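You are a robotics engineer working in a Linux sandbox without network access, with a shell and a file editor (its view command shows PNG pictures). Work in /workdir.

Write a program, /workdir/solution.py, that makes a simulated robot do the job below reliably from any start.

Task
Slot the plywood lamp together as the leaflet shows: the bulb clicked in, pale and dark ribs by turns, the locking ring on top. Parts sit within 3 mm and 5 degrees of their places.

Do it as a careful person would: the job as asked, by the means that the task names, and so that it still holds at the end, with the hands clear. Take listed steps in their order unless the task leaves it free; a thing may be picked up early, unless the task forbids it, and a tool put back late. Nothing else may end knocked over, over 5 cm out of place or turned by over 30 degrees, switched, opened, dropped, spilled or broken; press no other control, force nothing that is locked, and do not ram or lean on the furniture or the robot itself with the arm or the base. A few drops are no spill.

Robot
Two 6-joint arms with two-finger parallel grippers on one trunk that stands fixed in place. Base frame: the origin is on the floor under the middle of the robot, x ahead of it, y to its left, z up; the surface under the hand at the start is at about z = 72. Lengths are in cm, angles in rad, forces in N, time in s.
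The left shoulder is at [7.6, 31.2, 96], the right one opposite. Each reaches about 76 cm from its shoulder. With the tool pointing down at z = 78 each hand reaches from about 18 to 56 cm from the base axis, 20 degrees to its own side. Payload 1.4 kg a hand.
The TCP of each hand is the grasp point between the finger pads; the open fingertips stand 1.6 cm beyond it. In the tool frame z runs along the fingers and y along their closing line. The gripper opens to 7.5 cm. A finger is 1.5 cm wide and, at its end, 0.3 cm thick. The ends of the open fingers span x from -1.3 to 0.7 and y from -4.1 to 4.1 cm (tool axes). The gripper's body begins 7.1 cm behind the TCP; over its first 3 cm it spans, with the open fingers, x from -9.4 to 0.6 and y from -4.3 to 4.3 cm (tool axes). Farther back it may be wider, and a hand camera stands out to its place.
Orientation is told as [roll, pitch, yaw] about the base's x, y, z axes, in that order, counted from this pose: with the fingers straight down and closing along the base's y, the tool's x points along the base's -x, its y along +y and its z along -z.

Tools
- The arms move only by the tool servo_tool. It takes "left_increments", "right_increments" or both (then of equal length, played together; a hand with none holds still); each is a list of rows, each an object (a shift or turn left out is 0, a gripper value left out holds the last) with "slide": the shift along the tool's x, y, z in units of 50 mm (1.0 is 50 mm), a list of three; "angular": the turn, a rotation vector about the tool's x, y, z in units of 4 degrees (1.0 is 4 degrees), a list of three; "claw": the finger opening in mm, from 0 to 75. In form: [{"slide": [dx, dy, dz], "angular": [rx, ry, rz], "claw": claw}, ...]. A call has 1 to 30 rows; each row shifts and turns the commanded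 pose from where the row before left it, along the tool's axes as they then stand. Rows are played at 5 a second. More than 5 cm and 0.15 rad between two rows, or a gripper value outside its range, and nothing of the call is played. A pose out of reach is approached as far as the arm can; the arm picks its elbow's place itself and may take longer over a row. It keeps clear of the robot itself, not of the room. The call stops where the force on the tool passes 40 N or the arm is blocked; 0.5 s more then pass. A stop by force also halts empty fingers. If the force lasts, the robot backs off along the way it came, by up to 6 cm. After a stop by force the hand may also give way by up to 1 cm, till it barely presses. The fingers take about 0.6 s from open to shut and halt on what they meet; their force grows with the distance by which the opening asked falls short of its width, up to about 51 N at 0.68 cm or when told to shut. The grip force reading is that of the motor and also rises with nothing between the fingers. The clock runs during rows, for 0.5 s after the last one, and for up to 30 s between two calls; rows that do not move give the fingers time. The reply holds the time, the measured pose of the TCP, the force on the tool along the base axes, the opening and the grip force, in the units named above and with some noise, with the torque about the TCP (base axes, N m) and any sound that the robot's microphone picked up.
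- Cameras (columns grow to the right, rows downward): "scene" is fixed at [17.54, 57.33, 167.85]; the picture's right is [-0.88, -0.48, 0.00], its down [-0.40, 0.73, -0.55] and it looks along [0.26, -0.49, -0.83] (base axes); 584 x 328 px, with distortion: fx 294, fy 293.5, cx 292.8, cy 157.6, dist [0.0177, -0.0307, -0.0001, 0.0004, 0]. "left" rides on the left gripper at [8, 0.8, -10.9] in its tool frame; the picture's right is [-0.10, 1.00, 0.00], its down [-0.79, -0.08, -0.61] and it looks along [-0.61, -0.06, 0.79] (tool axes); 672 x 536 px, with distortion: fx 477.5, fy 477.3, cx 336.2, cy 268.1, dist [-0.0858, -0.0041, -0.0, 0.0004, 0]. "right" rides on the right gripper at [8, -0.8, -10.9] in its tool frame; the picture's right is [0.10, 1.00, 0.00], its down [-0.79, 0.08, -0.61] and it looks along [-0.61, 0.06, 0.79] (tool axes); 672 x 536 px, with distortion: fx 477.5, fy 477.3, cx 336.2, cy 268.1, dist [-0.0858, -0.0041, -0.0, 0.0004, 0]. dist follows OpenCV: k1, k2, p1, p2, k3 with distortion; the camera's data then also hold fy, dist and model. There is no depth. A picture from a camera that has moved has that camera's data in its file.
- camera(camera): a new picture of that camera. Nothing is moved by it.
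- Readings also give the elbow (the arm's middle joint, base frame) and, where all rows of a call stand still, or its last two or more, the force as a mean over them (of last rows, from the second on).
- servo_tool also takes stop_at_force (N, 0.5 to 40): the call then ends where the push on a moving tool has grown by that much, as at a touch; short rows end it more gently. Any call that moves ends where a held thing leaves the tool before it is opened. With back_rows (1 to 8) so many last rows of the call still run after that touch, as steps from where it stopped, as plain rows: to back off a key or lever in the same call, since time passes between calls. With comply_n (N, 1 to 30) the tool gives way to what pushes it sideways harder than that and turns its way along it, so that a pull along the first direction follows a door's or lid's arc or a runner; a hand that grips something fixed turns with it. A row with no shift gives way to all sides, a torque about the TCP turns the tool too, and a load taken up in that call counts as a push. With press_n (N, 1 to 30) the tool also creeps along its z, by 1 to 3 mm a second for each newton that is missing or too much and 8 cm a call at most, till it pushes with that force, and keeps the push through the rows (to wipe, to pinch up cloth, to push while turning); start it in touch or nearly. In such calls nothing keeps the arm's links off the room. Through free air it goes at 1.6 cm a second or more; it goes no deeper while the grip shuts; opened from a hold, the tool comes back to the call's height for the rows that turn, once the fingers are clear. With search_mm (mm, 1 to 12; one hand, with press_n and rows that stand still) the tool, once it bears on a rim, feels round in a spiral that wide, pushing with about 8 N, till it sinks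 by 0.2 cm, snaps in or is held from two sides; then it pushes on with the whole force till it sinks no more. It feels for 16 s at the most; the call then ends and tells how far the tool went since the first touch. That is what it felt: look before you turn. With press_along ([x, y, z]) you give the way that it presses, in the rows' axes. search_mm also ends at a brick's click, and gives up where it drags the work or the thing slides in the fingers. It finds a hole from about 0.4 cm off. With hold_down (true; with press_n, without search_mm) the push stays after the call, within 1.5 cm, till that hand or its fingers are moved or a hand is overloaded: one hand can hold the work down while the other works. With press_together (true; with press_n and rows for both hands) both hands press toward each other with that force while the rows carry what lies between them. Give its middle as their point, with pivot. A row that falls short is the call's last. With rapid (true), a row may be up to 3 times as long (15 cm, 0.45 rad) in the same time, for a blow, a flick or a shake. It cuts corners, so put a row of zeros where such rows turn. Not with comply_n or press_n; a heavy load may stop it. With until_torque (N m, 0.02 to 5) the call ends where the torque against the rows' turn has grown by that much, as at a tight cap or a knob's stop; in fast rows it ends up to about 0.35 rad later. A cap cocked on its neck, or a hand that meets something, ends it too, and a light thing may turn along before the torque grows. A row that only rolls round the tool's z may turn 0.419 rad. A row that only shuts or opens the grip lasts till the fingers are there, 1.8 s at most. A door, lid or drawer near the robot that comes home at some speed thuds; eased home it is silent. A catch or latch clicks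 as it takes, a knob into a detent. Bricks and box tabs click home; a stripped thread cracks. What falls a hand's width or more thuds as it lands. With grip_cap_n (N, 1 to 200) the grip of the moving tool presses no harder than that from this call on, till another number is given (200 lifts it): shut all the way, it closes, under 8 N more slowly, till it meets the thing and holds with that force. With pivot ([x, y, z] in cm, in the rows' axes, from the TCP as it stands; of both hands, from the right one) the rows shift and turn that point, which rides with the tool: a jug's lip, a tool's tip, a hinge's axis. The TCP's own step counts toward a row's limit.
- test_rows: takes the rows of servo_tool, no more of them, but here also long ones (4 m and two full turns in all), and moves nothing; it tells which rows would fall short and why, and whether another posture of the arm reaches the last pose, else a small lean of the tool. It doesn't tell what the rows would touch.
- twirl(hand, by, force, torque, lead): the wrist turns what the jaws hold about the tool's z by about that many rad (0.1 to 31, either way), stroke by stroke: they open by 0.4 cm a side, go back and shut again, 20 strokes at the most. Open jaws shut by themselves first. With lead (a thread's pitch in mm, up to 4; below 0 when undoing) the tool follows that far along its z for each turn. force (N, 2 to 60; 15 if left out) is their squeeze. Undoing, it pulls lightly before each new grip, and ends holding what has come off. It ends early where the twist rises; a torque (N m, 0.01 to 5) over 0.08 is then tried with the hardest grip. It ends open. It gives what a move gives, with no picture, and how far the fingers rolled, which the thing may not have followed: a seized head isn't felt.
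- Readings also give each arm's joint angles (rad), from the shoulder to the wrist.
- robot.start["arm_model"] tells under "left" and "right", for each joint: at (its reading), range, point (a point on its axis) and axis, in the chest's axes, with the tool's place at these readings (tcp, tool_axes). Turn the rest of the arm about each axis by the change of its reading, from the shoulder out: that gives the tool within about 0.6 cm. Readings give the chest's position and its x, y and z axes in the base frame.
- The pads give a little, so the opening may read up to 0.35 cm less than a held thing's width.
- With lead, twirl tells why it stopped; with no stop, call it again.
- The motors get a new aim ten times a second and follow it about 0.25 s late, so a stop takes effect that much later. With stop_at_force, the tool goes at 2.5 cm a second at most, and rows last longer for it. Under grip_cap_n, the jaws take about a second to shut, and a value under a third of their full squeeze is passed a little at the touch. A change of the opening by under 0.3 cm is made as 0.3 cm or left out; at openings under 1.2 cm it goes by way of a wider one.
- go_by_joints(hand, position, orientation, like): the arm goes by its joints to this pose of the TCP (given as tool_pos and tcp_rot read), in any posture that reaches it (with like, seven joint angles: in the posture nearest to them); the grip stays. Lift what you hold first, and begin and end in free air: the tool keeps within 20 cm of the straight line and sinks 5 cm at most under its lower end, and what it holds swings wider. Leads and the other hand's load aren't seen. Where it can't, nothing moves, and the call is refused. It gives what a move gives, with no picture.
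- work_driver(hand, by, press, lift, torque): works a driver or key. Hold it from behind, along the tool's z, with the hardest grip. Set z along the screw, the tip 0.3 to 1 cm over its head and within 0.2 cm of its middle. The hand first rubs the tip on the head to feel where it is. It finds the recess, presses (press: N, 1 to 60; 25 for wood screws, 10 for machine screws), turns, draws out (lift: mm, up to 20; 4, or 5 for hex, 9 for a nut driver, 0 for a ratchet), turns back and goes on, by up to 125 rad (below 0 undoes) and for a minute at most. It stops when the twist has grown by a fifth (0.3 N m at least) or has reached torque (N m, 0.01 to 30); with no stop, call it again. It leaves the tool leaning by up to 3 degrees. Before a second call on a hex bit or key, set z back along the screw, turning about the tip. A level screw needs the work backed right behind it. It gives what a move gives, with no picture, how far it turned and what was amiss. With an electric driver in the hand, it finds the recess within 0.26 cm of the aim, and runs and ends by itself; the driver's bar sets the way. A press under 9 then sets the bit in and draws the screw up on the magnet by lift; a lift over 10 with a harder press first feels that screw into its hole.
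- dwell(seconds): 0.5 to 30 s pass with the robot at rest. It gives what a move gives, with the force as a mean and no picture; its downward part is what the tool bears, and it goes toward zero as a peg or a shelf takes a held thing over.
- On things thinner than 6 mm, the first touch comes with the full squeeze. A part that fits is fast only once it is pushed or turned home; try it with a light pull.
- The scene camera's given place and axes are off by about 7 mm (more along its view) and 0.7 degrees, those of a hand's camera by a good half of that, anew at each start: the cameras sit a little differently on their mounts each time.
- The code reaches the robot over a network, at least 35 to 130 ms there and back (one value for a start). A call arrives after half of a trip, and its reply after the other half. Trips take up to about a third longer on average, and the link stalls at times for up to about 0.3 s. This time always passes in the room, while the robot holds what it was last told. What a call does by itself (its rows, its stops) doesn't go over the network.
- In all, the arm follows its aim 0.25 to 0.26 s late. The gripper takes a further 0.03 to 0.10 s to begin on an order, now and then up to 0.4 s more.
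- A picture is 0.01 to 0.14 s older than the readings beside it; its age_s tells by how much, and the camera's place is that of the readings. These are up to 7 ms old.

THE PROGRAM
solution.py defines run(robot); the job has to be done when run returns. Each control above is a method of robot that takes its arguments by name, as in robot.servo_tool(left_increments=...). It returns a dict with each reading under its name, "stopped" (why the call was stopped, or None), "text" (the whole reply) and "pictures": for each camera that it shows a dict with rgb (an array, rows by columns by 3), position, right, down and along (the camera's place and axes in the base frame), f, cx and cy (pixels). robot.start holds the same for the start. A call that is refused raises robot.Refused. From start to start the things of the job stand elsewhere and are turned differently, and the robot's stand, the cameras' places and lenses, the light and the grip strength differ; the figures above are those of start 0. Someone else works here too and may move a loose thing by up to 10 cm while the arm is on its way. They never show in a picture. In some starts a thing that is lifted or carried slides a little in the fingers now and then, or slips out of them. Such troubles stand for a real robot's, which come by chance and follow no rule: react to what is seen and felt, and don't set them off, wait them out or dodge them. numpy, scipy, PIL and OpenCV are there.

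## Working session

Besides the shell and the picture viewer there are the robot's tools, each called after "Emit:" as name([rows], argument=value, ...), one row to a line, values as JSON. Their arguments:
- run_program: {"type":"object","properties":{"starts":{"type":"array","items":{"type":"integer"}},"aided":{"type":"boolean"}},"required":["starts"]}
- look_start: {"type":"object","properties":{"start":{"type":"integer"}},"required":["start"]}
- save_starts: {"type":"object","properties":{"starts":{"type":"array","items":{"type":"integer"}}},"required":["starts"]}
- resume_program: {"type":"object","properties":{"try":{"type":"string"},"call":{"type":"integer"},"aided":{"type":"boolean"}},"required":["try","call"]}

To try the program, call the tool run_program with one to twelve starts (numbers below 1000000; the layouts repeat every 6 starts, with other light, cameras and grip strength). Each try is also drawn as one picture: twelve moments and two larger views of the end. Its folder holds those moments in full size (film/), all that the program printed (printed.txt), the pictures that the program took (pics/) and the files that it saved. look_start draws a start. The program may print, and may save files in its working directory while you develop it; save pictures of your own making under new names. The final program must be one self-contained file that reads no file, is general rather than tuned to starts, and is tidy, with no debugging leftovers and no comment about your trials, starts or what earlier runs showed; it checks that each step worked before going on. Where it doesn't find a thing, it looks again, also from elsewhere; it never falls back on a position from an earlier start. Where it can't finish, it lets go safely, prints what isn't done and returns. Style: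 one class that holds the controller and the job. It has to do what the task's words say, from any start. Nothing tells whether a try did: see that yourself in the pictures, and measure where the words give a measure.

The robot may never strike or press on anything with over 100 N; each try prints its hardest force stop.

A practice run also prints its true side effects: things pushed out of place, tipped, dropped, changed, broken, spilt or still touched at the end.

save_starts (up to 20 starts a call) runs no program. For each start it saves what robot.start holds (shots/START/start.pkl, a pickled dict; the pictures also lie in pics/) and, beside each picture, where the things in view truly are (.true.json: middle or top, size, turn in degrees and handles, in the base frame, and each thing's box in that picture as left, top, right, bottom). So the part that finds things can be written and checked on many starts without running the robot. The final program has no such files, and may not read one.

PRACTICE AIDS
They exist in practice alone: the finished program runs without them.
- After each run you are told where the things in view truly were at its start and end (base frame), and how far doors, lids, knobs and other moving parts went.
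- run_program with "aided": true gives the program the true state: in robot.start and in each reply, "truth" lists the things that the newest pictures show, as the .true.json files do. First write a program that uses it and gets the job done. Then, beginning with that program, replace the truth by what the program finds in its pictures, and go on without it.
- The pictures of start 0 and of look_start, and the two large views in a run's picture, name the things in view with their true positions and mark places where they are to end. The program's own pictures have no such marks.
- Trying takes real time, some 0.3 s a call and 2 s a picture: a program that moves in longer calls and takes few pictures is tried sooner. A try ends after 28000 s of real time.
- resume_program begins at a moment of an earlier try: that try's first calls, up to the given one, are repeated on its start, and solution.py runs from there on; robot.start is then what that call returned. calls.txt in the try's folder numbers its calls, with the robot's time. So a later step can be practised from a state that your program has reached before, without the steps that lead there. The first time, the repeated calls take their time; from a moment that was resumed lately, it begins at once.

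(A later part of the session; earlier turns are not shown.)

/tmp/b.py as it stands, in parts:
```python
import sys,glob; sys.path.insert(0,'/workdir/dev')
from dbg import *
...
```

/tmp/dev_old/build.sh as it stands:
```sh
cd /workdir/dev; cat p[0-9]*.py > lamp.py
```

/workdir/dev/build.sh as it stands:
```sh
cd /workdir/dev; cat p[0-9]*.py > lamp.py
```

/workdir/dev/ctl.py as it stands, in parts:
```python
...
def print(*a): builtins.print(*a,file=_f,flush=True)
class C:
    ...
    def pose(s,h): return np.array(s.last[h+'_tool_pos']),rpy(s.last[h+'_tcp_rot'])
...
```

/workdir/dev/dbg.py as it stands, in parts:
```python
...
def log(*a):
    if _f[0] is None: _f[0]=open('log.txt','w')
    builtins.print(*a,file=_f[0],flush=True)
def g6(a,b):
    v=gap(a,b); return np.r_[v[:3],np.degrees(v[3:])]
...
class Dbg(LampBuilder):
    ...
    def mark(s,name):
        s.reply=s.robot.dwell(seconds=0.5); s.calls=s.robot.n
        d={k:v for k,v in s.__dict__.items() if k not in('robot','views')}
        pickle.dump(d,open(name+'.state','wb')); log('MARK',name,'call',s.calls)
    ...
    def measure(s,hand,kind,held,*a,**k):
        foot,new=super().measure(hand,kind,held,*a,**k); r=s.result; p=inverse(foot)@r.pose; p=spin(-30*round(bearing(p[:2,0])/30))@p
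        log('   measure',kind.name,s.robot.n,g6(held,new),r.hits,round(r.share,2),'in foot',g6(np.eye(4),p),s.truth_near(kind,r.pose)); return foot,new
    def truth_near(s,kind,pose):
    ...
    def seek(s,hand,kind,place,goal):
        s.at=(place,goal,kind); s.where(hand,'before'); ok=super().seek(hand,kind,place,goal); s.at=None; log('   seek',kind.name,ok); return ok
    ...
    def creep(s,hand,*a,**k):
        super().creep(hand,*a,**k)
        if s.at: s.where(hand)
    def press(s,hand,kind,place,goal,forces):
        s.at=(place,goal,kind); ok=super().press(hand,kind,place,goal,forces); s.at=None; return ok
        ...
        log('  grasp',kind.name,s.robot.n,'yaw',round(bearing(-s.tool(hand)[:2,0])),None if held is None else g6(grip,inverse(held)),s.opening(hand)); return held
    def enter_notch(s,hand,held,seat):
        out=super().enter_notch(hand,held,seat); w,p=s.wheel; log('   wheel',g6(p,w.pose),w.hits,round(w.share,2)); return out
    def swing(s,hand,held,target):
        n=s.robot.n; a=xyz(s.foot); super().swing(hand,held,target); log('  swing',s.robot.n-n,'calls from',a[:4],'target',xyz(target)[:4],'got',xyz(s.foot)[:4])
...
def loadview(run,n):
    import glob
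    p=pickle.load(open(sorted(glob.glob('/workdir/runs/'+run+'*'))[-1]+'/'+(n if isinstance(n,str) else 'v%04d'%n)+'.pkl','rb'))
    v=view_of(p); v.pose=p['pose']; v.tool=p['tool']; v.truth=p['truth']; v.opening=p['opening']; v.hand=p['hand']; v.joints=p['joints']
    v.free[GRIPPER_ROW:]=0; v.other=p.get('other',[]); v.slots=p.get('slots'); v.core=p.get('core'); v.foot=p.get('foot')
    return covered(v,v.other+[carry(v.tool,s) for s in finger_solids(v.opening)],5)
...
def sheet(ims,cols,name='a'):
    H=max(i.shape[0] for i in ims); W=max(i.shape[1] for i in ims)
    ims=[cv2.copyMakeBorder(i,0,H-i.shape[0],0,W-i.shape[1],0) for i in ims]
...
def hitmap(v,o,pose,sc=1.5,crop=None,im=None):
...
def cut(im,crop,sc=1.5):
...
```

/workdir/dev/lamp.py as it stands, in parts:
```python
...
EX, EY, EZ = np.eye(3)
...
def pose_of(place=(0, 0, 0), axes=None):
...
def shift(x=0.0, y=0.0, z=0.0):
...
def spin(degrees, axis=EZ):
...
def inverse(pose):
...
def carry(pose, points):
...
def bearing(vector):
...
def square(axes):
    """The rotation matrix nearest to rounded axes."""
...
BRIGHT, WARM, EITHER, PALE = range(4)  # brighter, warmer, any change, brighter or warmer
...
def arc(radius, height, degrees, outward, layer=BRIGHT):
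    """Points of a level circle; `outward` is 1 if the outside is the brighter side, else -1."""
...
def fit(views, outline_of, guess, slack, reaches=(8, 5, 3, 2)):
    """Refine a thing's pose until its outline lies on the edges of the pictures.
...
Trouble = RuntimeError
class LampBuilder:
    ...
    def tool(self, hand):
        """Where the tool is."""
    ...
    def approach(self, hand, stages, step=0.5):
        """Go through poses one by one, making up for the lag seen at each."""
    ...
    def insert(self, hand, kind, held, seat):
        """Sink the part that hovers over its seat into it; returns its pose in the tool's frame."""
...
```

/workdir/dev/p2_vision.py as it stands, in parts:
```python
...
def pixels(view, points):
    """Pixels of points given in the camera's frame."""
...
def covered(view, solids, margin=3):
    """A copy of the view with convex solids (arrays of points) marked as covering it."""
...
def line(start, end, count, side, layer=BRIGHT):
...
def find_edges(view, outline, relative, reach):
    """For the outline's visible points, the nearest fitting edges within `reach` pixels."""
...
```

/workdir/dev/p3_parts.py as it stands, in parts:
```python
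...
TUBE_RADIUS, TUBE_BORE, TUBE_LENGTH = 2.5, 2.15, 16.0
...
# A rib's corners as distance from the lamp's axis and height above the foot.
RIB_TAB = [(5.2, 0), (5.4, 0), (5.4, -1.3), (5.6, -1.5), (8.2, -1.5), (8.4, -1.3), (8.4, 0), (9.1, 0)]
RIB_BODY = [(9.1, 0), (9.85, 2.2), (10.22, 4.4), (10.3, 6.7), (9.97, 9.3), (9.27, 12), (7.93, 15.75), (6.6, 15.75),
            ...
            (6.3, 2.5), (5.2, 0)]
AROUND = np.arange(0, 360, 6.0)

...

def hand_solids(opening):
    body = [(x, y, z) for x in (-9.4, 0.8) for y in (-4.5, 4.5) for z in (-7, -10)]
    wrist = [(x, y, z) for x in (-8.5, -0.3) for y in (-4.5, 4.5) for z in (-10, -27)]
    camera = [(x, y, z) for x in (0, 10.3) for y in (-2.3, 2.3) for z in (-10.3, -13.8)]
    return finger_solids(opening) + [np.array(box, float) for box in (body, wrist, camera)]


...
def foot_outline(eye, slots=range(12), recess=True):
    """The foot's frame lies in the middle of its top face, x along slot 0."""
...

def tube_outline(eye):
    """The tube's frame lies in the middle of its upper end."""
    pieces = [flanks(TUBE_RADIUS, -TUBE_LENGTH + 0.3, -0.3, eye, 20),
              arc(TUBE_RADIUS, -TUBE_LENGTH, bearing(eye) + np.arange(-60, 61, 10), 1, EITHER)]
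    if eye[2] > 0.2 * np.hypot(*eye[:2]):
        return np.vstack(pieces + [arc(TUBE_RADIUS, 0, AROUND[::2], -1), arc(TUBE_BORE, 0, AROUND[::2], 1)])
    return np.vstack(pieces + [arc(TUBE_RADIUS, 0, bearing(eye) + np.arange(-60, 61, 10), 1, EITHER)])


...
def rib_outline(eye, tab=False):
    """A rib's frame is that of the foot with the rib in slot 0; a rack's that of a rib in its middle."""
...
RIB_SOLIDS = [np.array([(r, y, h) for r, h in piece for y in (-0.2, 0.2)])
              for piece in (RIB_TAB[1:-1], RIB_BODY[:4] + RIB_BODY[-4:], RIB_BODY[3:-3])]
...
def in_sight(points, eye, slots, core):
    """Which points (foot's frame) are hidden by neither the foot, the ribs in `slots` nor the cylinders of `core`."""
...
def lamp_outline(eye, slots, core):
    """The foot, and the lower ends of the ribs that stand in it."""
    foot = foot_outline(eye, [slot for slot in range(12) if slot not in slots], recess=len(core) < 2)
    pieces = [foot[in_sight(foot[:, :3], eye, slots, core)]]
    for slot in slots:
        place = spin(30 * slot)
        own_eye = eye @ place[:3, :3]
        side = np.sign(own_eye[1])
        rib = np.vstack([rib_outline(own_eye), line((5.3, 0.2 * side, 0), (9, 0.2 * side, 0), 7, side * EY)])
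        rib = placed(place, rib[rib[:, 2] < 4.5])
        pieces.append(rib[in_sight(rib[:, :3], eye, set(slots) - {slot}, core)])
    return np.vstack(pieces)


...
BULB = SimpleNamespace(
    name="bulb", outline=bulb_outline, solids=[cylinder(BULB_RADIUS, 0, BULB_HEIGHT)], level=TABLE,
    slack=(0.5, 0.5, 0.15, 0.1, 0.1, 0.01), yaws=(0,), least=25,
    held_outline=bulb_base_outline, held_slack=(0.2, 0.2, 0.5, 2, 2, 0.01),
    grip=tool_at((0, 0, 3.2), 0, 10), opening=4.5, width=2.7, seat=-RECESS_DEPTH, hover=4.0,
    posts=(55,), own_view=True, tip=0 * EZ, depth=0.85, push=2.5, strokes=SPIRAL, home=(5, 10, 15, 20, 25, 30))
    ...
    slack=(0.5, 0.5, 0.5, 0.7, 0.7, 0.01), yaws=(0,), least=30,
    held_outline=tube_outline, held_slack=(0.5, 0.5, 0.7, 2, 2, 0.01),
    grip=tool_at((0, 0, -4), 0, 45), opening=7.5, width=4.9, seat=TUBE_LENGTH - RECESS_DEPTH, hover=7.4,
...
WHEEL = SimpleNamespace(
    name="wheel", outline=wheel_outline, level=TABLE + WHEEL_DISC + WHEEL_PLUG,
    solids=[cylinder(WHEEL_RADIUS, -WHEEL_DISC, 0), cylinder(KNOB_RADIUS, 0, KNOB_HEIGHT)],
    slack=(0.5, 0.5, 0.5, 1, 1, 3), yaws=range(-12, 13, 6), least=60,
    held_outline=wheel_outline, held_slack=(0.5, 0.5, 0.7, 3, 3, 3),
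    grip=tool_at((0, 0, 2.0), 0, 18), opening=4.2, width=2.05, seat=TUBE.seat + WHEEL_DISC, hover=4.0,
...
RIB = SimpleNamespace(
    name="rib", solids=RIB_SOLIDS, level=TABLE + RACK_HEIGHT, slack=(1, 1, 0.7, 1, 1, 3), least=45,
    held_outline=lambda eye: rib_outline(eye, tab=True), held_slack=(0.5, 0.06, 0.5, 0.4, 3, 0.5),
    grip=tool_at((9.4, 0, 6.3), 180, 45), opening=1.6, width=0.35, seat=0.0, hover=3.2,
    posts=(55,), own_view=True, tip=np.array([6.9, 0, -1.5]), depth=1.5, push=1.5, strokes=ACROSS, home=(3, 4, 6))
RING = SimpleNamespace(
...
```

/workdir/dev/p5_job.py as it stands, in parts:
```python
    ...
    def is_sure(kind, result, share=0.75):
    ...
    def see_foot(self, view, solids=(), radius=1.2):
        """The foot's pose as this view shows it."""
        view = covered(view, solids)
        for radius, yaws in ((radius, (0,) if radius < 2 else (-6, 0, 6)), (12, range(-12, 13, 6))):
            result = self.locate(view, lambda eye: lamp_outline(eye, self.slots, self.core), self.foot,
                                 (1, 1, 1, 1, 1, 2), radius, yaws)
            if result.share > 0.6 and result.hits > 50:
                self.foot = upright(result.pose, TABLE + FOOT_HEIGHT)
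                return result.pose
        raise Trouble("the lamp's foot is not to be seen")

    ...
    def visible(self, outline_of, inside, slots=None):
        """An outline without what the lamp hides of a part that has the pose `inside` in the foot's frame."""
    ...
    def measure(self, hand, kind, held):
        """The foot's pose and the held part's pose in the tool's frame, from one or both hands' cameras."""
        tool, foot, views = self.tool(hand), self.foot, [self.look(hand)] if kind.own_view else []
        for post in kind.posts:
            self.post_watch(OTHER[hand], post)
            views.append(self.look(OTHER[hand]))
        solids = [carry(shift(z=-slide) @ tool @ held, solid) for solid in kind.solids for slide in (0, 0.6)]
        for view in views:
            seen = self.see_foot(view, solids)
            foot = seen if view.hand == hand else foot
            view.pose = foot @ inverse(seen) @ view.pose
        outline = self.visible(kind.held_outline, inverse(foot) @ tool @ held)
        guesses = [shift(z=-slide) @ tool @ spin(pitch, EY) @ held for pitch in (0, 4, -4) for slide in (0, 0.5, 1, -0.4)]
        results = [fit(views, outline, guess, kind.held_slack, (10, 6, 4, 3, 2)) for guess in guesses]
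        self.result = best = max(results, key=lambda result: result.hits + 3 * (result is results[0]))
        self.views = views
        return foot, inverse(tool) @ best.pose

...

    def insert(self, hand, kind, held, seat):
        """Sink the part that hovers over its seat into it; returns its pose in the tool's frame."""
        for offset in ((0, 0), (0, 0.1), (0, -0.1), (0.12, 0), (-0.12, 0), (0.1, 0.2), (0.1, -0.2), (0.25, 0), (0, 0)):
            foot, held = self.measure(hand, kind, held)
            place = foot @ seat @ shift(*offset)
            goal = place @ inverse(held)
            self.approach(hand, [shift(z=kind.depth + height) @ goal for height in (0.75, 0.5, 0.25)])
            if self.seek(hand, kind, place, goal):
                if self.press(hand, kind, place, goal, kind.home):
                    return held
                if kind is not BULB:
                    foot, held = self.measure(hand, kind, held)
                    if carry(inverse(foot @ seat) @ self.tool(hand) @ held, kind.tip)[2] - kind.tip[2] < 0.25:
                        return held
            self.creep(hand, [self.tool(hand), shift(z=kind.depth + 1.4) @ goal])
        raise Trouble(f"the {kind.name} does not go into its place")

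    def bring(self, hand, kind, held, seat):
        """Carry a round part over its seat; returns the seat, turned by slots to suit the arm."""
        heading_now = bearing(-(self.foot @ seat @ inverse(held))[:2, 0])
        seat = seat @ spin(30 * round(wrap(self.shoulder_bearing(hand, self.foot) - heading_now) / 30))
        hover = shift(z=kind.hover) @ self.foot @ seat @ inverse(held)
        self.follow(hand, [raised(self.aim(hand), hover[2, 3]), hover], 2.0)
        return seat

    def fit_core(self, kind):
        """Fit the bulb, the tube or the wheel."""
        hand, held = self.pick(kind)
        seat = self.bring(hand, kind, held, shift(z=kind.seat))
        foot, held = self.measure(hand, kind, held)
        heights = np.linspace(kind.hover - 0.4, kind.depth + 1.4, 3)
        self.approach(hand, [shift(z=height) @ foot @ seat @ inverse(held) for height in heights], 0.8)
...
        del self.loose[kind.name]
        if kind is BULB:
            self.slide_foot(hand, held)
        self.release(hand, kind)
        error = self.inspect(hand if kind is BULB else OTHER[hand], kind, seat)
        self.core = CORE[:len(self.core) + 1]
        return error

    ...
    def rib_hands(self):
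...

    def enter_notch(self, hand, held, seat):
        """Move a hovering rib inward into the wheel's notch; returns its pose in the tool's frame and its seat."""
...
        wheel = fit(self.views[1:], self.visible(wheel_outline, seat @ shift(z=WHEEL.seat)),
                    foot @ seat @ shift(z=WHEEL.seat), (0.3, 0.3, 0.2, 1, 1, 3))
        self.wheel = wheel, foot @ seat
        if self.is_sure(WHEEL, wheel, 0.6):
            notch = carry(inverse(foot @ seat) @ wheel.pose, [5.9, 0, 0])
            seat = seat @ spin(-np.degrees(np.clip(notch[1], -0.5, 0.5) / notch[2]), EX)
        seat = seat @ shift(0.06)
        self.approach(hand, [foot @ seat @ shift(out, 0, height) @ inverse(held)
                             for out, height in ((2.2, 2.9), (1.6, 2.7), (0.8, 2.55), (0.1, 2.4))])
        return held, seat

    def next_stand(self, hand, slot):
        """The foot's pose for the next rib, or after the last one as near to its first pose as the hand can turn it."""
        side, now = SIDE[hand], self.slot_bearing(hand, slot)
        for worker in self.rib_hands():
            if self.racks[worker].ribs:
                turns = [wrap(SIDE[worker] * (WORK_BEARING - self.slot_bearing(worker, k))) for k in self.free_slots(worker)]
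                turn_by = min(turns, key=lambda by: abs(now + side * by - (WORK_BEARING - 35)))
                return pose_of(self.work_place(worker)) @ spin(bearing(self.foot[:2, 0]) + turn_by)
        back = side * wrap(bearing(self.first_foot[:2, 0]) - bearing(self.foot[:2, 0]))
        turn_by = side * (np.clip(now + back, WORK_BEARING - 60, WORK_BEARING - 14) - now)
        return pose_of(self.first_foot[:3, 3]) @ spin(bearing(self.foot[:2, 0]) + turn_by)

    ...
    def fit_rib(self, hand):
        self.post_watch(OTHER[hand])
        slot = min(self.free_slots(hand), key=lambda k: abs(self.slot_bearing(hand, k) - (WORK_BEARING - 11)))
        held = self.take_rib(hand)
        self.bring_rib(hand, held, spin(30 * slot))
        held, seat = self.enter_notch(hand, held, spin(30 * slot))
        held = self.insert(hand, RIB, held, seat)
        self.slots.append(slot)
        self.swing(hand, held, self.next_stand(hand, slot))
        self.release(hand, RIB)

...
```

```bash
cd /workdir && python3 - <<'E'
def sub(f,a,b,n=1):
    s=open(f).read(); assert s.count(a)>=1,(f,a); open(f,'w').write(s.replace(a,b) if n==0 else s.replace(a,b,n))
f='dev/p3_parts.py'
s=open(f).read()
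i=s.index('RIB_TAB = '); j=s.index('AROUND = ')
s=s[:i]+'''RIB_TAB = [(5.15, 0), (5.4, 0), (5.4, -1.3), (5.6, -1.5), (8.2, -1.5), (8.4, -1.3), (8.4, 0), (9.02, 0)]
RIB_BODY = [(9.02, 0), (9.8, 2.2), (10.19, 4.4), (10.29, 6.7), (9.96, 9.3), (9.3, 12), (8.0, 15.8), (6.58, 15.8),
            (6.58, 16.6), (6.0, 17.52), (5.2, 17.52), (5.2, 13.4), (6.02, 11.5), (6.93, 9.2), (7.32, 7), (7.18, 5.2),
            (6.28, 2.5), (5.15, 0)]
'''+s[j:]
open(f,'w').write(s)
E
sh dev/build.sh; python3 /tmp/b.py | tail -17
cat > /tmp/c.py <<'E'
import sys,glob; sys.path.insert(0,'/workdir/dev')
from dbg import *
from collections import defaultdict
def footonly(v):
    def o(e):
        f=foot_outline(e,[k for k in range(12) if k not in v.slots],False); return f[in_sight(f[:,:3],e,v.slots,v.core)]
    return o
res=defaultdict(list); ims=[]
for a,slot,pos in ((300,5,(2.77,-.13,3.01)),(306,5,(.18,.25,2.45)),(352,7,(2.85,.49,3.07)),(358,7,(.16,.22,2.43)),(394,9,(2.65,.52,3.1)),(400,9,(.24,.1,2.39)),(436,11,(2.65,.2,3.19)),(442,11,(.23,.31,2.5)),(477,1,(2.56,.4,3.2)),(483,1,(.16,.31,2.58))):
    vs=[loadview('019',a),loadview('019',a+1)]
    for v in vs:
        P=v.foot@spin(30*slot)@shift(*pos)
        r=fit([covered(v,[carry(P,s) for s in RIB_SOLIDS],6)],footonly(v),v.foot,(1,1,1,1,1,2),(14,8,5,3,2)); v.pose=inverse(r.pose)@v.pose
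    P=spin(30*slot)@shift(*pos)
    def o(e):
        p=rib_outline(e,True); return p[in_sight(carry(P,p[:,:3]),carry(P,e),v.slots,v.core)]
    r=fit(vs,o,P,(.5,.5,.5,2,3,2),(10,6,4,3,2)); print(a,r.hits,round(r.share,2),g6(spin(30*slot),r.pose))
    if a in(352,358): ims+=[cut(hitmap(vs[0],o,r.pose,2),(270,20,130,400),2),cut(hitmap(vs[1],o,r.pose,2),(350,60,170,330),2)]
    v=vs[1]; rel=inverse(v.pose)@r.pose; eye=inverse(rel)[:3,3]; side=np.sign(eye[1])
    corners=np.insert(RIB_TAB,1,0,axis=1).astype(float)
    for i,(p,q) in enumerate(zip(corners,corners[1:])):
        out=np.cross(EY,q-p); out/=np.linalg.norm(out); s=-side if out@(eye-p)>0 else side
        m=find_edges(v,line(p+s*.2*EY,q+s*.2*EY,4,out,EITHER),rel,3)
        u=pixels(v,carry(rel,m.points)); g=((pixels(v,carry(rel,m.points+.01*out))-u)*m.normal).sum(1)/.01
        res[i]+=list(((m.target-u)*m.normal).sum(1)/g)
for i in res: print(RIB_TAB[i],RIB_TAB[i+1],np.percentile(res[i],[25,50,75]))
sheet(ims,4)
E
python3 /tmp/c.py
```

```text
(9.02, 0) (9.8, 2.2) [(-0.01, 32), (0.02, 34), (0.02, 37), (-0.01, 37)]
(9.8, 2.2) (10.19, 4.4) [(-0.01, 37), (0.0, 37), (0.01, 37), (-0.01, 37)]
(10.19, 4.4) (10.29, 6.7) [(-0.01, 37), (0.01, 37), (0.01, 37), (-0.02, 37)]
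(10.29, 6.7) (9.96, 9.3) [(-0.02, 35), (-0.0, 32), (0.0, 27), (-0.02, 27)]
(9.96, 9.3) (9.3, 12) [(-0.02, 27), (0.02, 25), (0.02, 26), (-0.01, 23)]
(9.3, 12) (8.0, 15.8) [(0.0, 24), (0.02, 16), (0.02, 15), (0.0, 13)]
(8.0, 15.8) (6.58, 15.8) [(0.02, 15), (-0.01, 18), (0.02, 21), (0.02, 13)]
(6.58, 15.8) (6.58, 16.6) [(0.0, 13), (0.01, 13), (-0.0, 13), (0.02, 14)]
(6.58, 16.6) (6.0, 17.52) [(0.01, 19), (0.0, 19), (0.02, 19), (0.06, 18)]
(6.0, 17.52) (5.2, 17.52) [(0.02, 15), (0.02, 15), (-0.0, 15), (-0.02, 16)]
(5.2, 17.52) (5.2, 13.4) [(-0.02, 11), (-0.04, 9)]
(5.2, 13.4) (6.02, 11.5) [(-0.24, 5), (-0.06, 5), (0.03, 10), (0.07, 14)]
(6.02, 11.5) (6.93, 9.2) [(0.04, 23), (0.02, 32), (0.01, 35), (0.02, 37)]
(6.93, 9.2) (7.32, 7) [(0.0, 40), (-0.01, 42), (-0.03, 44), (0.02, 46)]
(7.32, 7) (7.18, 5.2) [(0.02, 47), (-0.01, 47), (-0.02, 47), (0.0, 45)]
(7.18, 5.2) (6.28, 2.5) [(-0.01, 43), (-0.04, 43), (-0.02, 47), (0.01, 47)]
(6.28, 2.5) (5.15, 0) [(0.05, 46), (0.05, 48), (0.05, 53), (0.02, 53)]
300 129 0.83 [ 2.78  0.07  2.99 -0.27 -0.24 -1.91]
306 115 0.76 [ 0.19  0.11  2.34 -0.33 -0.01 -0.16]
352 110 0.84 [ 2.85  0.56  3.05  0.1  -0.66 -0.9 ]
358 119 0.7 [ 0.19  0.27  2.47 -1.49  0.28 -1.44]
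394 127 0.83 [ 2.64  0.85  3.11 -0.07 -0.38 -2.57]
400 128 0.77 [ 0.26  0.43  2.4  -1.54  0.18 -2.21]
436 98 0.75 [ 2.66  0.13  3.09  0.27 -0.48 -0.8 ]
442 111 0.78 [ 0.25  0.2   2.38 -1.38  0.08 -0.22]
477 125 0.8 [ 2.54  0.75  3.18 -0.54 -0.21 -2.5 ]
483 128 0.76 [ 0.13  0.61  2.57 -1.76  0.44 -2.38]
(5.15, 0) (5.4, 0) [-0.14 -0.09 -0.06]
(5.4, 0) (5.4, -1.3) [0.01 0.03 0.05]
(5.4, -1.3) (5.6, -1.5) [-0.12 -0.1  -0.08]
(5.6, -1.5) (8.2, -1.5) [-0.12 -0.1  -0.07]
(8.2, -1.5) (8.4, -1.3) [-0.09 -0.08 -0.06]
(8.4, -1.3) (8.4, 0) [-0.03 -0.02 -0.01]
(8.4, 0) (9.02, 0) [-0.    0.01  0.04]
```

View /workdir/v/a.png

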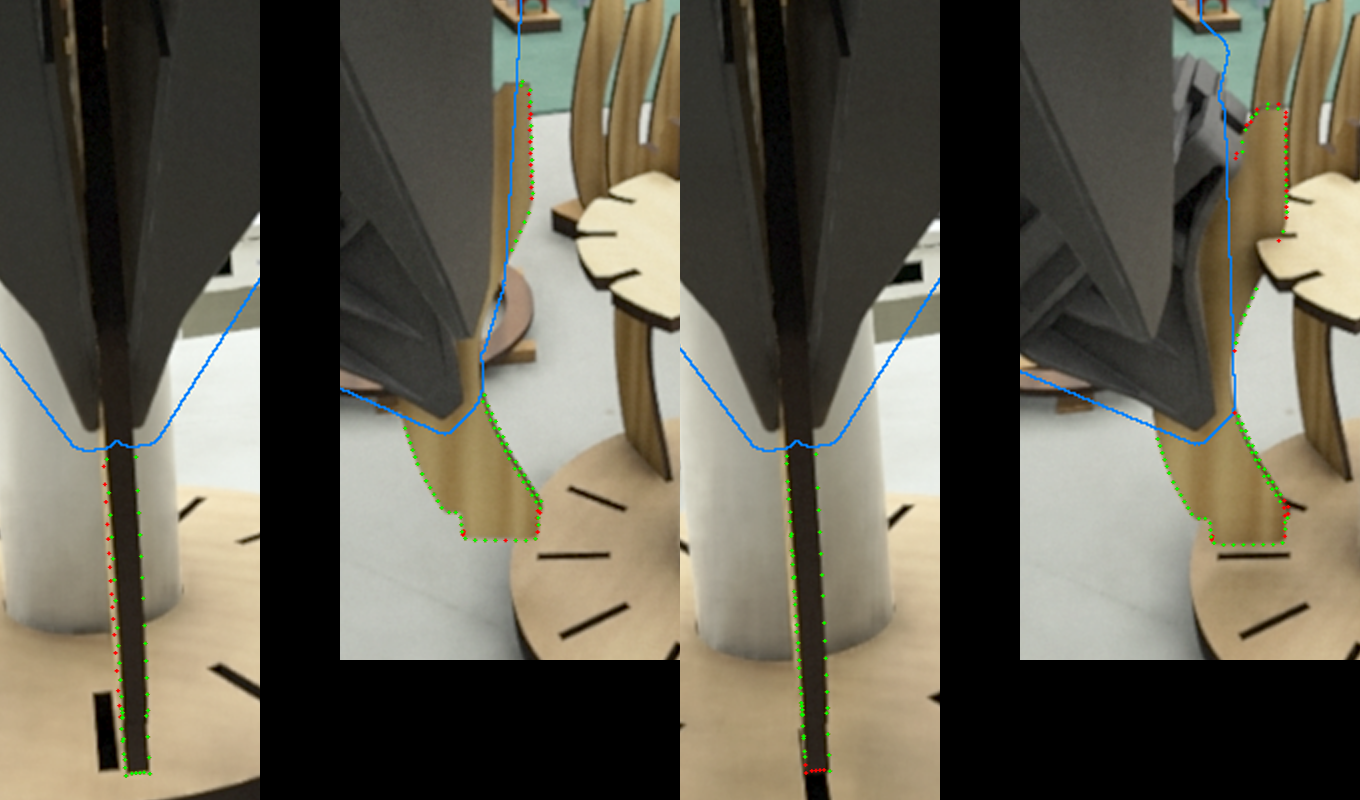

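```bash
cd /workdir && python3 - <<'E'
def sub(f,a,b,n=1):
    s=open(f).read(); assert s.count(a)>=1,(f,a); open(f,'w').write(s.replace(a,b) if n==0 else s.replace(a,b,n))
f='dev/p3_parts.py'
sub(f,'[(5.15, 0), (5.4, 0), (5.4, -1.3), (5.6, -1.5), (8.2, -1.5), (8.4, -1.3), (8.4, 0), (9.02, 0)]','[(5.1, 0), (5.39, 0), (5.39, -1.2), (5.59, -1.41), (8.19, -1.41), (8.39, -1.2), (8.39, 0), (9.02, 0)]')
sub(f,'(5.2, 13.4), (6.02, 11.5)','(5.2, 13), (6.0, 11.5)')
sub(f,'(6.28, 2.5), (5.15, 0)]','(6.26, 2.5), (5.1, 0)]')
sub(f,'tip=np.array([6.9, 0, -1.5]), depth=1.5','tip=np.array([6.9, 0, -1.4]), depth=1.4')
E
sh dev/build.sh
cat > /tmp/d.py <<'E'
import sys,glob; sys.path.insert(0,'/workdir/dev')
from dbg import *
def footonly(v):
    def o(e):
        f=foot_outline(e,[k for k in range(12) if k not in v.slots],False); return f[in_sight(f[:,:3],e,v.slots,v.core)]
    return o
ims=[]
for a,slot in ((400,9),(442,11),(477,1),(483,1),(518,3),(524,3)):
  for n in (a,a+1):
    v=loadview('019',n)
    r=fit([v],footonly(v),v.foot,(1,1,1,1,1,2),(14,8,5,3,2))
    o=lambda e: lamp_outline(e,v.slots,v.core)
    q=fit([v],o,r.pose,(1,1,1,1,1,2))
    S=spin(30*slot)@shift(6.9)
    def ribs(e):
        p=o(e); k=(np.abs(p[:,2])>1e-6)|(np.hypot(p[:,0],p[:,1])>9.4)|np.array([round(bearing(x)/30)%12 in v.slots+[slot] for x in p[:,:3]]); return p[k]
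    u=fit([v],ribs,r.pose,(1,1,1,1,1,2))
    print(n,v.hand,r.hits,round(r.share,2),'|',q.hits,round(q.share,2),g6(r.pose@S,q.pose@S),'|',u.hits,round(u.share,2),g6(r.pose@S,u.pose@S))
    if a==524: ims.append(cut(hitmap(v,o,q.pose),(80,0,500,430)))
sheet(ims,2)
E
python3 /tmp/d.py
```

```text
400 left 140 0.97 | 197 0.92 [-0.01  0.   -0.01  0.04 -0.   -0.02] | 96 0.83 [-0.02  0.   -0.02  0.05  0.02 -0.02]
401 right 181 0.94 | 228 0.92 [ 0.01  0.01  0.01  0.01 -0.01  0.06] | 108 0.9 [ 0.01  0.01 -0.01 -0.03  0.04  0.06]
442 left 137 0.97 | 184 0.87 [ 0.04 -0.01  0.02  0.07 -0.04  0.03] | 88 0.78 [ 0.04 -0.01  0.01  0.07  0.    0.07]
443 right 157 0.93 | 252 0.9 [ 0.02  0.01 -0.    0.03 -0.08  0.18] | 147 0.89 [ 0.03 -0.02 -0.03 -0.11 -0.09  0.16]
477 left 134 1.0 | 234 0.94 [-0.02  0.   -0.01 -0.   -0.01  0.07] | 150 0.9 [-0.03  0.01 -0.03 -0.02  0.01  0.09]
478 right 130 0.98 | 231 0.92 [ 0.01  0.03  0.03 -0.03 -0.23  0.19] | 155 0.89 [ 0.    0.02 -0.01 -0.11 -0.21  0.28]
483 left 118 0.98 | 197 0.83 [-0.07 -0.   -0.04  0.07  0.05  0.02] | 118 0.76 [-0.08  0.   -0.06  0.02  0.16  0.09]
484 right 118 0.89 | 193 0.77 [-0.02 -0.01  0.02 -0.05 -0.2  -0.11] | 133 0.76 [-0.02  0.05  0.08  0.11 -0.52 -0.04]
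518 left 93 1.0 | 207 0.89 [-0.02  0.   -0.01  0.    0.01 -0.05] | 156 0.87 [-0.04 -0.   -0.03  0.01  0.04 -0.08]
519 right 97 0.98 | 204 0.87 [-0.01 -0.05 -0.04 -0.25 -0.35  0.2 ] | 154 0.83 [-0.02 -0.04 -0.05 -0.27 -0.28  0.23]
524 left 78 0.95 | 158 0.71 [-0.05 -0.   -0.03  0.01  0.05 -0.03] | 108 0.62 [-0.07 -0.   -0.06  0.05  0.15 -0.09]
525 right 81 0.83 | 148 0.63 [-0.03 -0.04  0.02 -0.63 -0.96  0.39] | 102 0.56 [-0.08 -0.02  0.04 -0.75 -1.13  0.4 ]
```

View /workdir/v/a.png

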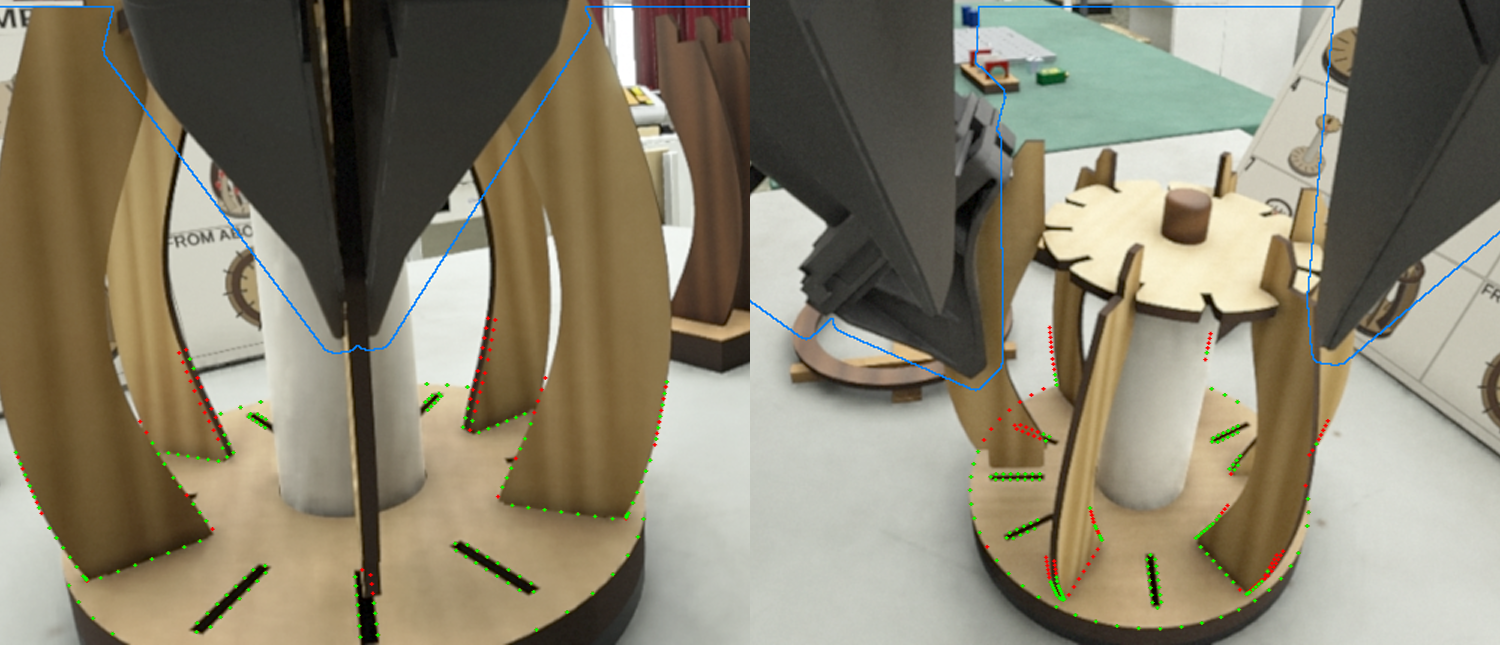

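```bash
cd /workdir && head -3 runs/019_start1/calls.txt; grep -n dwell runs/019_start1/calls.txt; tail -2 runs/019_start1/calls.txt; ls runs/019_start1/pics | head -5; du -sh runs; df -h /workdir | tail -1
```

```text
1 1.8 s servo_tool
2 5.7 s servo_tool
3 5.8 s camera
36:36 74.8 s dwell
75:75 124.9 s dwell
119:119 178.3 s dwell
285:285 416.1 s dwell
336:336 484.8 s dwell
378:378 541.6 s dwell
420:420 598.3 s dwell
462:462 655.1 s dwell
503:503 711.2 s dwell
524 739.8 s camera
525 739.9 s camera
098_right.json
098_right.png
102_right.json
102_right.png
106_right.json
671M	runs
/dev/vda        252G  2.2G   80G   3% /
```

```bash
cd /workdir && python3 - <<'E'
def sub(f,a,b,n=1):
    s=open(f).read(); assert s.count(a)>=1,(f,a); open(f,'w').write(s.replace(a,b) if n==0 else s.replace(a,b,n))
def between(f,a,b,new):
    s=open(f).read(); i=s.index(a); j=s.index(b,i); open(f,'w').write(s[:i]+new+s[j:])
f='dev/p3_parts.py'
sub(f,'rib[:, 2] < 4.5','rib[:, 2] < 2.2')
sub(f,'held_slack=(0.5, 0.06, 0.5, 0.4, 3, 0.5)','held_slack=(0.5, 0.06, 0.5, 0.12, 3, 0.12)')
sub(f,'def tube_outline(eye):','def tube_outline(eye, lower_end=EITHER):')
sub(f,'arc(TUBE_RADIUS, -TUBE_LENGTH, bearing(eye) + np.arange(-60, 61, 10), 1, EITHER)','arc(TUBE_RADIUS, -TUBE_LENGTH, bearing(eye) + np.arange(-60, 61, 10), -1, lower_end)')
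sub(f,'held_outline=tube_outline','held_outline=lambda eye: tube_outline(eye, BRIGHT)')
sub(f,'''def hand_solids(opening):''','''def flat_on_pads(held):
    """A rib's pose in the tool's frame with its faces laid against the finger pads."""
    across = EY * np.sign(held[1, 1])
    return pose_of(held[:3, 3] * [1, 0, 1], square(np.c_[held[:3, 0] * [1, 0, 1], across, held[:3, 2] * [1, 0, 1]]))


def hand_solids(opening):''')
f='dev/p5_job.py'
sub(f,'''        outline = self.visible(kind.held_outline, inverse(foot) @ tool @ held)
''','''        held = flat_on_pads(held) if kind is RIB else held
        outline = self.visible(kind.held_outline, inverse(foot) @ tool @ held)
''')
sub(f,'result.share > 0.6 and result.hits > 50','result.share > 0.55 and result.hits > 45')
between(f,'    def insert(self','    def bring(self','''    def insert(self, hand, kind, foot, held, seat):
        """Sink the part that has just been measured over its seat into it; returns its pose in the tool's frame."""
        for offset in ((0, 0), (0, 0.1), (0, -0.1), (0.12, 0), (-0.12, 0), (0.1, 0.2), (0.1, -0.2), (0.25, 0), (0, 0)):
            place = foot @ seat @ shift(*offset)
            goal = place @ inverse(held)
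            self.approach(hand, [shift(z=kind.depth + height) @ goal for height in (0.75, 0.5, 0.25)])
            if self.seek(hand, kind, place, goal):
                if self.press(hand, kind, place, goal, kind.home):
                    return held
                if kind is not BULB:
                    foot, held = self.measure(hand, kind, held)
                    if carry(inverse(foot @ seat) @ self.tool(hand) @ held, kind.tip)[2] - kind.tip[2] < 0.25:
                        return held
            self.creep(hand, [self.tool(hand), shift(z=kind.depth + 1.2) @ goal])
            foot, held = self.measure(hand, kind, held)
        raise Trouble(f"the {kind.name} does not go into its place")

''')
sub(f,'held = self.insert(hand, kind, held, seat)','held = self.insert(hand, kind, *self.measure(hand, kind, held), seat)')
between(f,'    def enter_notch(self','    def next_stand(self','''    def see_notch(self, foot, seat):
        """Where the wheel's notch for a seat is in that seat's frame, by the last picture of the watching hand."""
        level = seat @ shift(z=WHEEL.seat)
        wheel = fit(self.views[-1:], self.visible(wheel_outline, level), foot @ level, (0.3, 0.3, 0.2, 1, 1, 3), (14, 8, 5, 3, 2))
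        self.wheel = wheel, foot @ seat
        if not self.is_sure(WHEEL, wheel, 0.6):
            return None
        return carry(inverse(foot @ seat) @ wheel.pose, [5.9, 0, 0])

    def enter_notch(self, hand, held, upright_seat):
        """Move a hovering rib inward into the wheel's notch; returns a fresh measure and its seat, leant toward it."""
        seat, inside = upright_seat, False
        for aside in (0, 0, 0, 0.2, 0, -0.2, 0, 0, 0):
            foot, held = self.measure(hand, RIB, held)
            notch = self.see_notch(foot, upright_seat)
            if inside and notch is not None and notch[0] > 5.4:
                return foot, held, seat
            if notch is not None and not inside:
                seat = upright_seat @ spin(-np.degrees((np.clip(notch[1], -0.5, 0.5) + aside) / notch[2]), EX) @ shift(0.06)
            stages = ((2.6, 3.0),) if inside else ((2.2, 2.9), (1.6, 2.7), (0.8, 2.55), (0.1, 2.4))
            self.approach(hand, [foot @ seat @ shift(out, 0, height) @ inverse(held) for out, height in stages])
            inside = not inside
        raise Trouble("a rib does not go into the wheel's notch")

''')
sub(f,'''        held, seat = self.enter_notch(hand, held, spin(30 * slot))
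        held = self.insert(hand, RIB, held, seat)
''','''        held = self.insert(hand, RIB, *self.enter_notch(hand, held, spin(30 * slot)))
''')
f='dev/dbg.py'
between(f,'    def enter_notch(s','    def swing(s','''    def see_notch(s,foot,seat):
        out=super().see_notch(foot,seat); w,p=s.wheel; log('   wheel',g6(p,w.pose),w.hits,round(w.share,2),'notch',out); return out
''')
sub(f,"'in foot',g6(np.eye(4),p),","'in foot',g6(pose_of(kind.tip),p@pose_of(kind.tip)),")
E
sh dev/build.sh; cat > solution.py <<'E'
import sys; sys.path.insert(0,'/workdir/dev')
from dbg import *
def run(robot):
    c=Dbg(robot,'019_start1/rib5'); c.verbose=False; t=time.time()
    for h in c.rib_hands():
        while c.racks[h].ribs:
            log('===== rib',len(c.slots),time.time()-t); c.fit_rib(h); c.mark('rib%d'%len(c.slots))
E
```

```text
(no output)
```

Emit:
resume_program(try="019_start1", call=503, aided=true)

```text
start 1: the program crashed; ended at 809 s after 75 calls; force stops 0; side effects: sl dark0 is still touched; picture: runs/020_start1/film.png
truly, at the start (base frame, cm): lamp foot middle [42.8, -1.0, 73.2], turned -86.0 degrees; diffuser tube middle [62.9, -3.8, 80.0], turned -103.0 degrees; notched wheel middle [34.6, -29.9, 73.7], turned -59.0 degrees; pale rib middle [53.6, 30.5, 81.9], turned -156.0 degrees; pale rib middle [55.1, 27.2, 81.9], turned -156.0 degrees; pale rib middle [56.6, 23.9, 81.9], turned -156.0 degrees; pale rib middle [58.1, 20.6, 81.9], turned -156.0 degrees; pale rib middle [59.6, 17.4, 81.9], turned -156.0 degrees; pale rib middle [61.0, 14.1, 81.9], turned -156.0 degrees; dark rib middle [51.0, -25.6, 81.9], turned -179.0 degrees; dark rib middle [51.1, -29.2, 81.9], turned -179.0 degrees; dark rib middle [51.2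, -32.8, 81.9], turned -179.0 degrees; dark rib middle [51.3, -36.4, 81.9], turned -179.0 degrees; dark rib middle [51.3, -40.0, 81.9], turned -179.0 degrees; dark rib middle [51.4, -43.6, 81.9], turned -179.0 degrees; locking ring middle [37.2, 22.1, 73.3], turned -102.0 degrees
truly, at the end (base frame, cm): lamp foot middle [44.3, 1.5, 73.2], turned -180.0 degrees; diffuser tube middle [44.3, 1.5, 81.0], turned 167.0 degrees; notched wheel middle [44.3, 1.5, 89.9], turned 178.0 degrees; pale rib middle [40.3, 9.2, 82.7], turned 120.0 degrees; pale rib middle [47.5, 18.9, 73.3], turned -34.0 degrees; pale rib middle [45.7, 19.7, 73.2], turned -22.0 degrees; pale rib middle [49.4, 19.8, 72.6], turned -15.0 degrees; pale rib middle [43.7, 15.3, 72.2], turned -51.0 degrees; pale rib middle [48.2, 8.2, 82.5], turned 60.0 degrees; dark rib middle [35.4, -3.7, 84.8], turned -150.0 degrees; dark rib middle [50.8, -29.2, 81.9], turned -178.0 degrees; dark rib middle [50.9, -32.8, 81.9], turned -178.0 degrees; dark rib middle [51.1, -36.4, 81.9], turned -178.0 degrees; dark rib middle [51.2, -40.0, 81.9], turned -178.0 degrees; dark rib middle [51.4, -43.6, 81.9], turned -178.0 degrees; locking ring middle [36.7, 22.7, 73.3], turned -101.0 degrees
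Traceback (most recent call last):
  File "solution.py", line 7, in run
    log('===== rib',len(c.slots),time.time()-t); c.fit_rib(h); c.mark('rib%d'%len(c.slots))
                                                 ~~~~~~~~~^^^
  File "/workdir/dev/lamp.py", line 1242, in fit_rib
    held = self.insert(hand, RIB, *self.enter_notch(hand, held, spin(30 * slot)))
                                   ~~~~~~~~~~~~~~~~^^^^^^^^^^^^^^^^^^^^^^^^^^^^^
  File "/workdir/dev/lamp.py", line 1199, in enter_notch
    foot, held = self.measure(hand, RIB, held)
                 ~~~~~~~~~~~~^^^^^^^^^^^^^^^^^
  File "/workdir/dev/dbg.py", line 64, in measure
    foot,new=super().measure(hand,kind,held,*a,**k); r=s.result; p=inverse(foot)@r.pose; p=spin(-30*round(bearing(p[:2,0])/30))@p
             ~~~~~~~~~~~~~~~^^^^^^^^^^^^^^^^^^^^^^^
  File "/workdir/dev/lamp.py", line 966, in measure
    seen = self.see_foot(view, solids)
  File "/workdir/dev/lamp.py", line 943, in see_foot
    raise Trouble("the lamp's foot is not to be seen")
RuntimeError: the lamp's foot is not to be seen
```

```bash
cd /workdir && cut -c1-220 runs/020_start1/log.txt
```

```text
===== rib 5 2.86102294921875e-05
  grasp rib 515 yaw 20 [-0.01 -0.01 -0.06 -0.02  0.08 -0.29] 0.33
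   locate <lambda> 518 r 1.2 [-0.58  0.67 -0.25 -0.28  0.89 -1.22] 11 0.07
   locate <lambda> 518 r 12 [ 1.32 -3.54  0.03  0.22 -0.01  1.78] 116 0.61
   locate <lambda> 519 r 1.2 [-0.09  0.04  0.03 -0.1   0.08 -0.2 ] 127 0.73
   measure rib 519 [-0.29  0.01 -0.17  0.21  0.57  0.17] 125 0.67 in foot [ 4.77 -2.86  2.93  0.55  0.77 -1.78] ('TRUE', [36.2, 2.9, 85.4], 157.0, 1)
   wheel [-0.05  0.1  15.21 -0.12 -0.07 -2.06] 109 0.99 notch [ 5.85 -0.12 15.22]
   locate <lambda> 524 r 1.2 [0.27 0.13 0.02 0.18 0.06 0.39] 109 0.69
   locate <lambda> 526 r 1.2 [-0.22 -0.26  0.03 -0.01  0.04 -0.55] 91 0.61
   measure rib 526 [ 0.02 -0.02 -0.07 -0.02 -0.11  0.04] 126 0.66 in foot [0.21 0.33 2.47 0.54 0.12 0.1 ] ('TRUE', [39.4, -1.8, 84.9], 159.0, 1)
   wheel [-0.91  0.   15.28 -0.02 -2.98 -0.73] 126 0.98 notch [ 4.98 -0.07 15.58]
   locate <lambda> 528 r 1.2 [0.02 0.07 0.06 0.11 0.01 0.32] 108 0.67
   locate <lambda> 529 r 1.2 [-0.04 -0.07  0.02 -0.01  0.14 -0.21] 122 0.67
   measure rib 529 [-0.04 -0.02  0.01 -0.02  0.08 -0.02] 129 0.69 in foot [ 2.46 -0.29  2.67  0.42 -0.33 -0.14] ('TRUE', [37.6, -0.4, 85.2], 159.0, 1)
   wheel [ 0.03  0.06 15.19 -0.17 -0.   -1.93] 137 0.98 notch [ 5.92 -0.14 15.19]
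   locate <lambda> 534 r 1.2 [0.19 0.22 0.05 0.17 0.08 0.44] 106 0.7
   locate <lambda> 535 r 1.2 [-0.19 -0.22  0.03  0.07  0.19 -0.41] 99 0.63
   measure rib 535 [0.01 0.02 0.01 0.01 0.04 0.01] 125 0.7 in foot [0.27 0.08 2.47 0.43 0.2  0.06] ('TRUE', [39.4, -1.5, 84.9], 159.0, 1)
   wheel [ 0.02  0.08 15.19 -0.11  0.02 -1.16] 130 0.93 notch [ 5.92 -0.04 15.19]
    > 538 before [-0.04  0.04  1.75  0.22 -0.28 -0.  ] [0.7, -0.7, 0.3]
    > 539  [ 0.07  0.08  1.12  0.2  -0.16 -0.11] [-0.1, 1.2, 0.8]
    > 540  [ 0.05  0.01  0.63  0.21 -0.28 -0.  ] [0.1, -0.1, -0.1]
   seek rib True
    > 541  [ 0.09  0.12 -0.13  0.11 -0.18 -0.21] [-1.3, 2.6, 2.3]
    > 542  [ 0.08  0.01 -0.13  0.07 -0.17 -0.28] [-0.3, -0.1, 4.9]
    > 543  [ 0.12  0.   -0.16 -0.09 -0.3  -0.35] [-1.3, 0.7, 7.0]
    > 544  [-0.09  0.02 -0.06  0.12  0.17 -0.24] [-1.6, 0.5, 2.3]
   locate <lambda> 545 r 1.2 [0.18 0.2  0.02 0.22 0.05 0.38] 104 0.68
   locate <lambda> 546 r 1.2 [-0.17 -0.2   0.02 -0.04  0.11 -0.43] 91 0.61
   measure rib 546 [-0.   -0.01 -0.02  0.01 -0.01  0.01] 103 0.76 in foot [-0.04  0.01 -0.04  0.72  0.16 -0.2 ] ('TRUE', [39.8, -1.6, 82.5], 158.0, 1)
    > 548  [-0.08  0.24 -0.1   0.12  0.11 -0.53] [-0.5, -0.1, 2.3]
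    > 549  [-0.21  0.34 -0.11  0.2   0.29 -0.78] [-4.7, 2.0, 1.9]
   locate <lambda> 550 r 2.5 [-0.37 -2.53 -0.09 -0.05  0.26 -5.11] 111 0.7
    > 552  [-0.05  0.18 -0.25  0.22 -0.03 -0.3 ] [-0.6, -0.1, 1.8]
    > 553  [-0.16  0.23 -0.21  0.26  0.08 -0.47] [-1.0, 0.7, -0.4]
   locate <lambda> 554 r 2.5 [-0.34 -1.85 -0.09 -0.    0.2  -0.93] 105 0.67
    > 556  [-0.01  0.12 -0.08  0.09  0.01 -0.08] [-1.5, 0.6, 5.4]
    > 557  [-0.08  0.16 -0.03  0.15  0.18 -0.18] [-2.8, 1.4, 4.3]
   locate <lambda> 558 r 2.5 [-0.46 -1.5  -0.13  0.01  0.22 -1.31] 105 0.66
  swing 12 calls from [45.87 -6.53 74.4  65.25] target [44.   1.  74.4 28. ] got [43.54 -0.5  74.4  26.69]
MARK rib6 call 561
===== rib 6 150.09174418449402
   locate outline 565 r 1.5 [-0.05 -0.34  0.02 -0.28 -0.35 -0.38] 278 0.8
   locate outline 567 r 1.0 [-0.3   0.29  0.19  0.26  0.93  0.35] 134 0.72
   locate outline 571 r 1.0 [ 0.06 -0.11  0.01  0.07 -0.62  0.02] 104 0.7
  grasp rib 574 yaw -2 [-0.01  0.06  0.03  0.08 -0.26  0.21] 0.33
   locate <lambda> 577 r 1.2 [-0.06  0.18  0.17  0.12 -0.06  0.07] 62 0.42
   locate <lambda> 577 r 12 [-0.06  0.18  0.17  0.12 -0.06  0.07] 62 0.42
```

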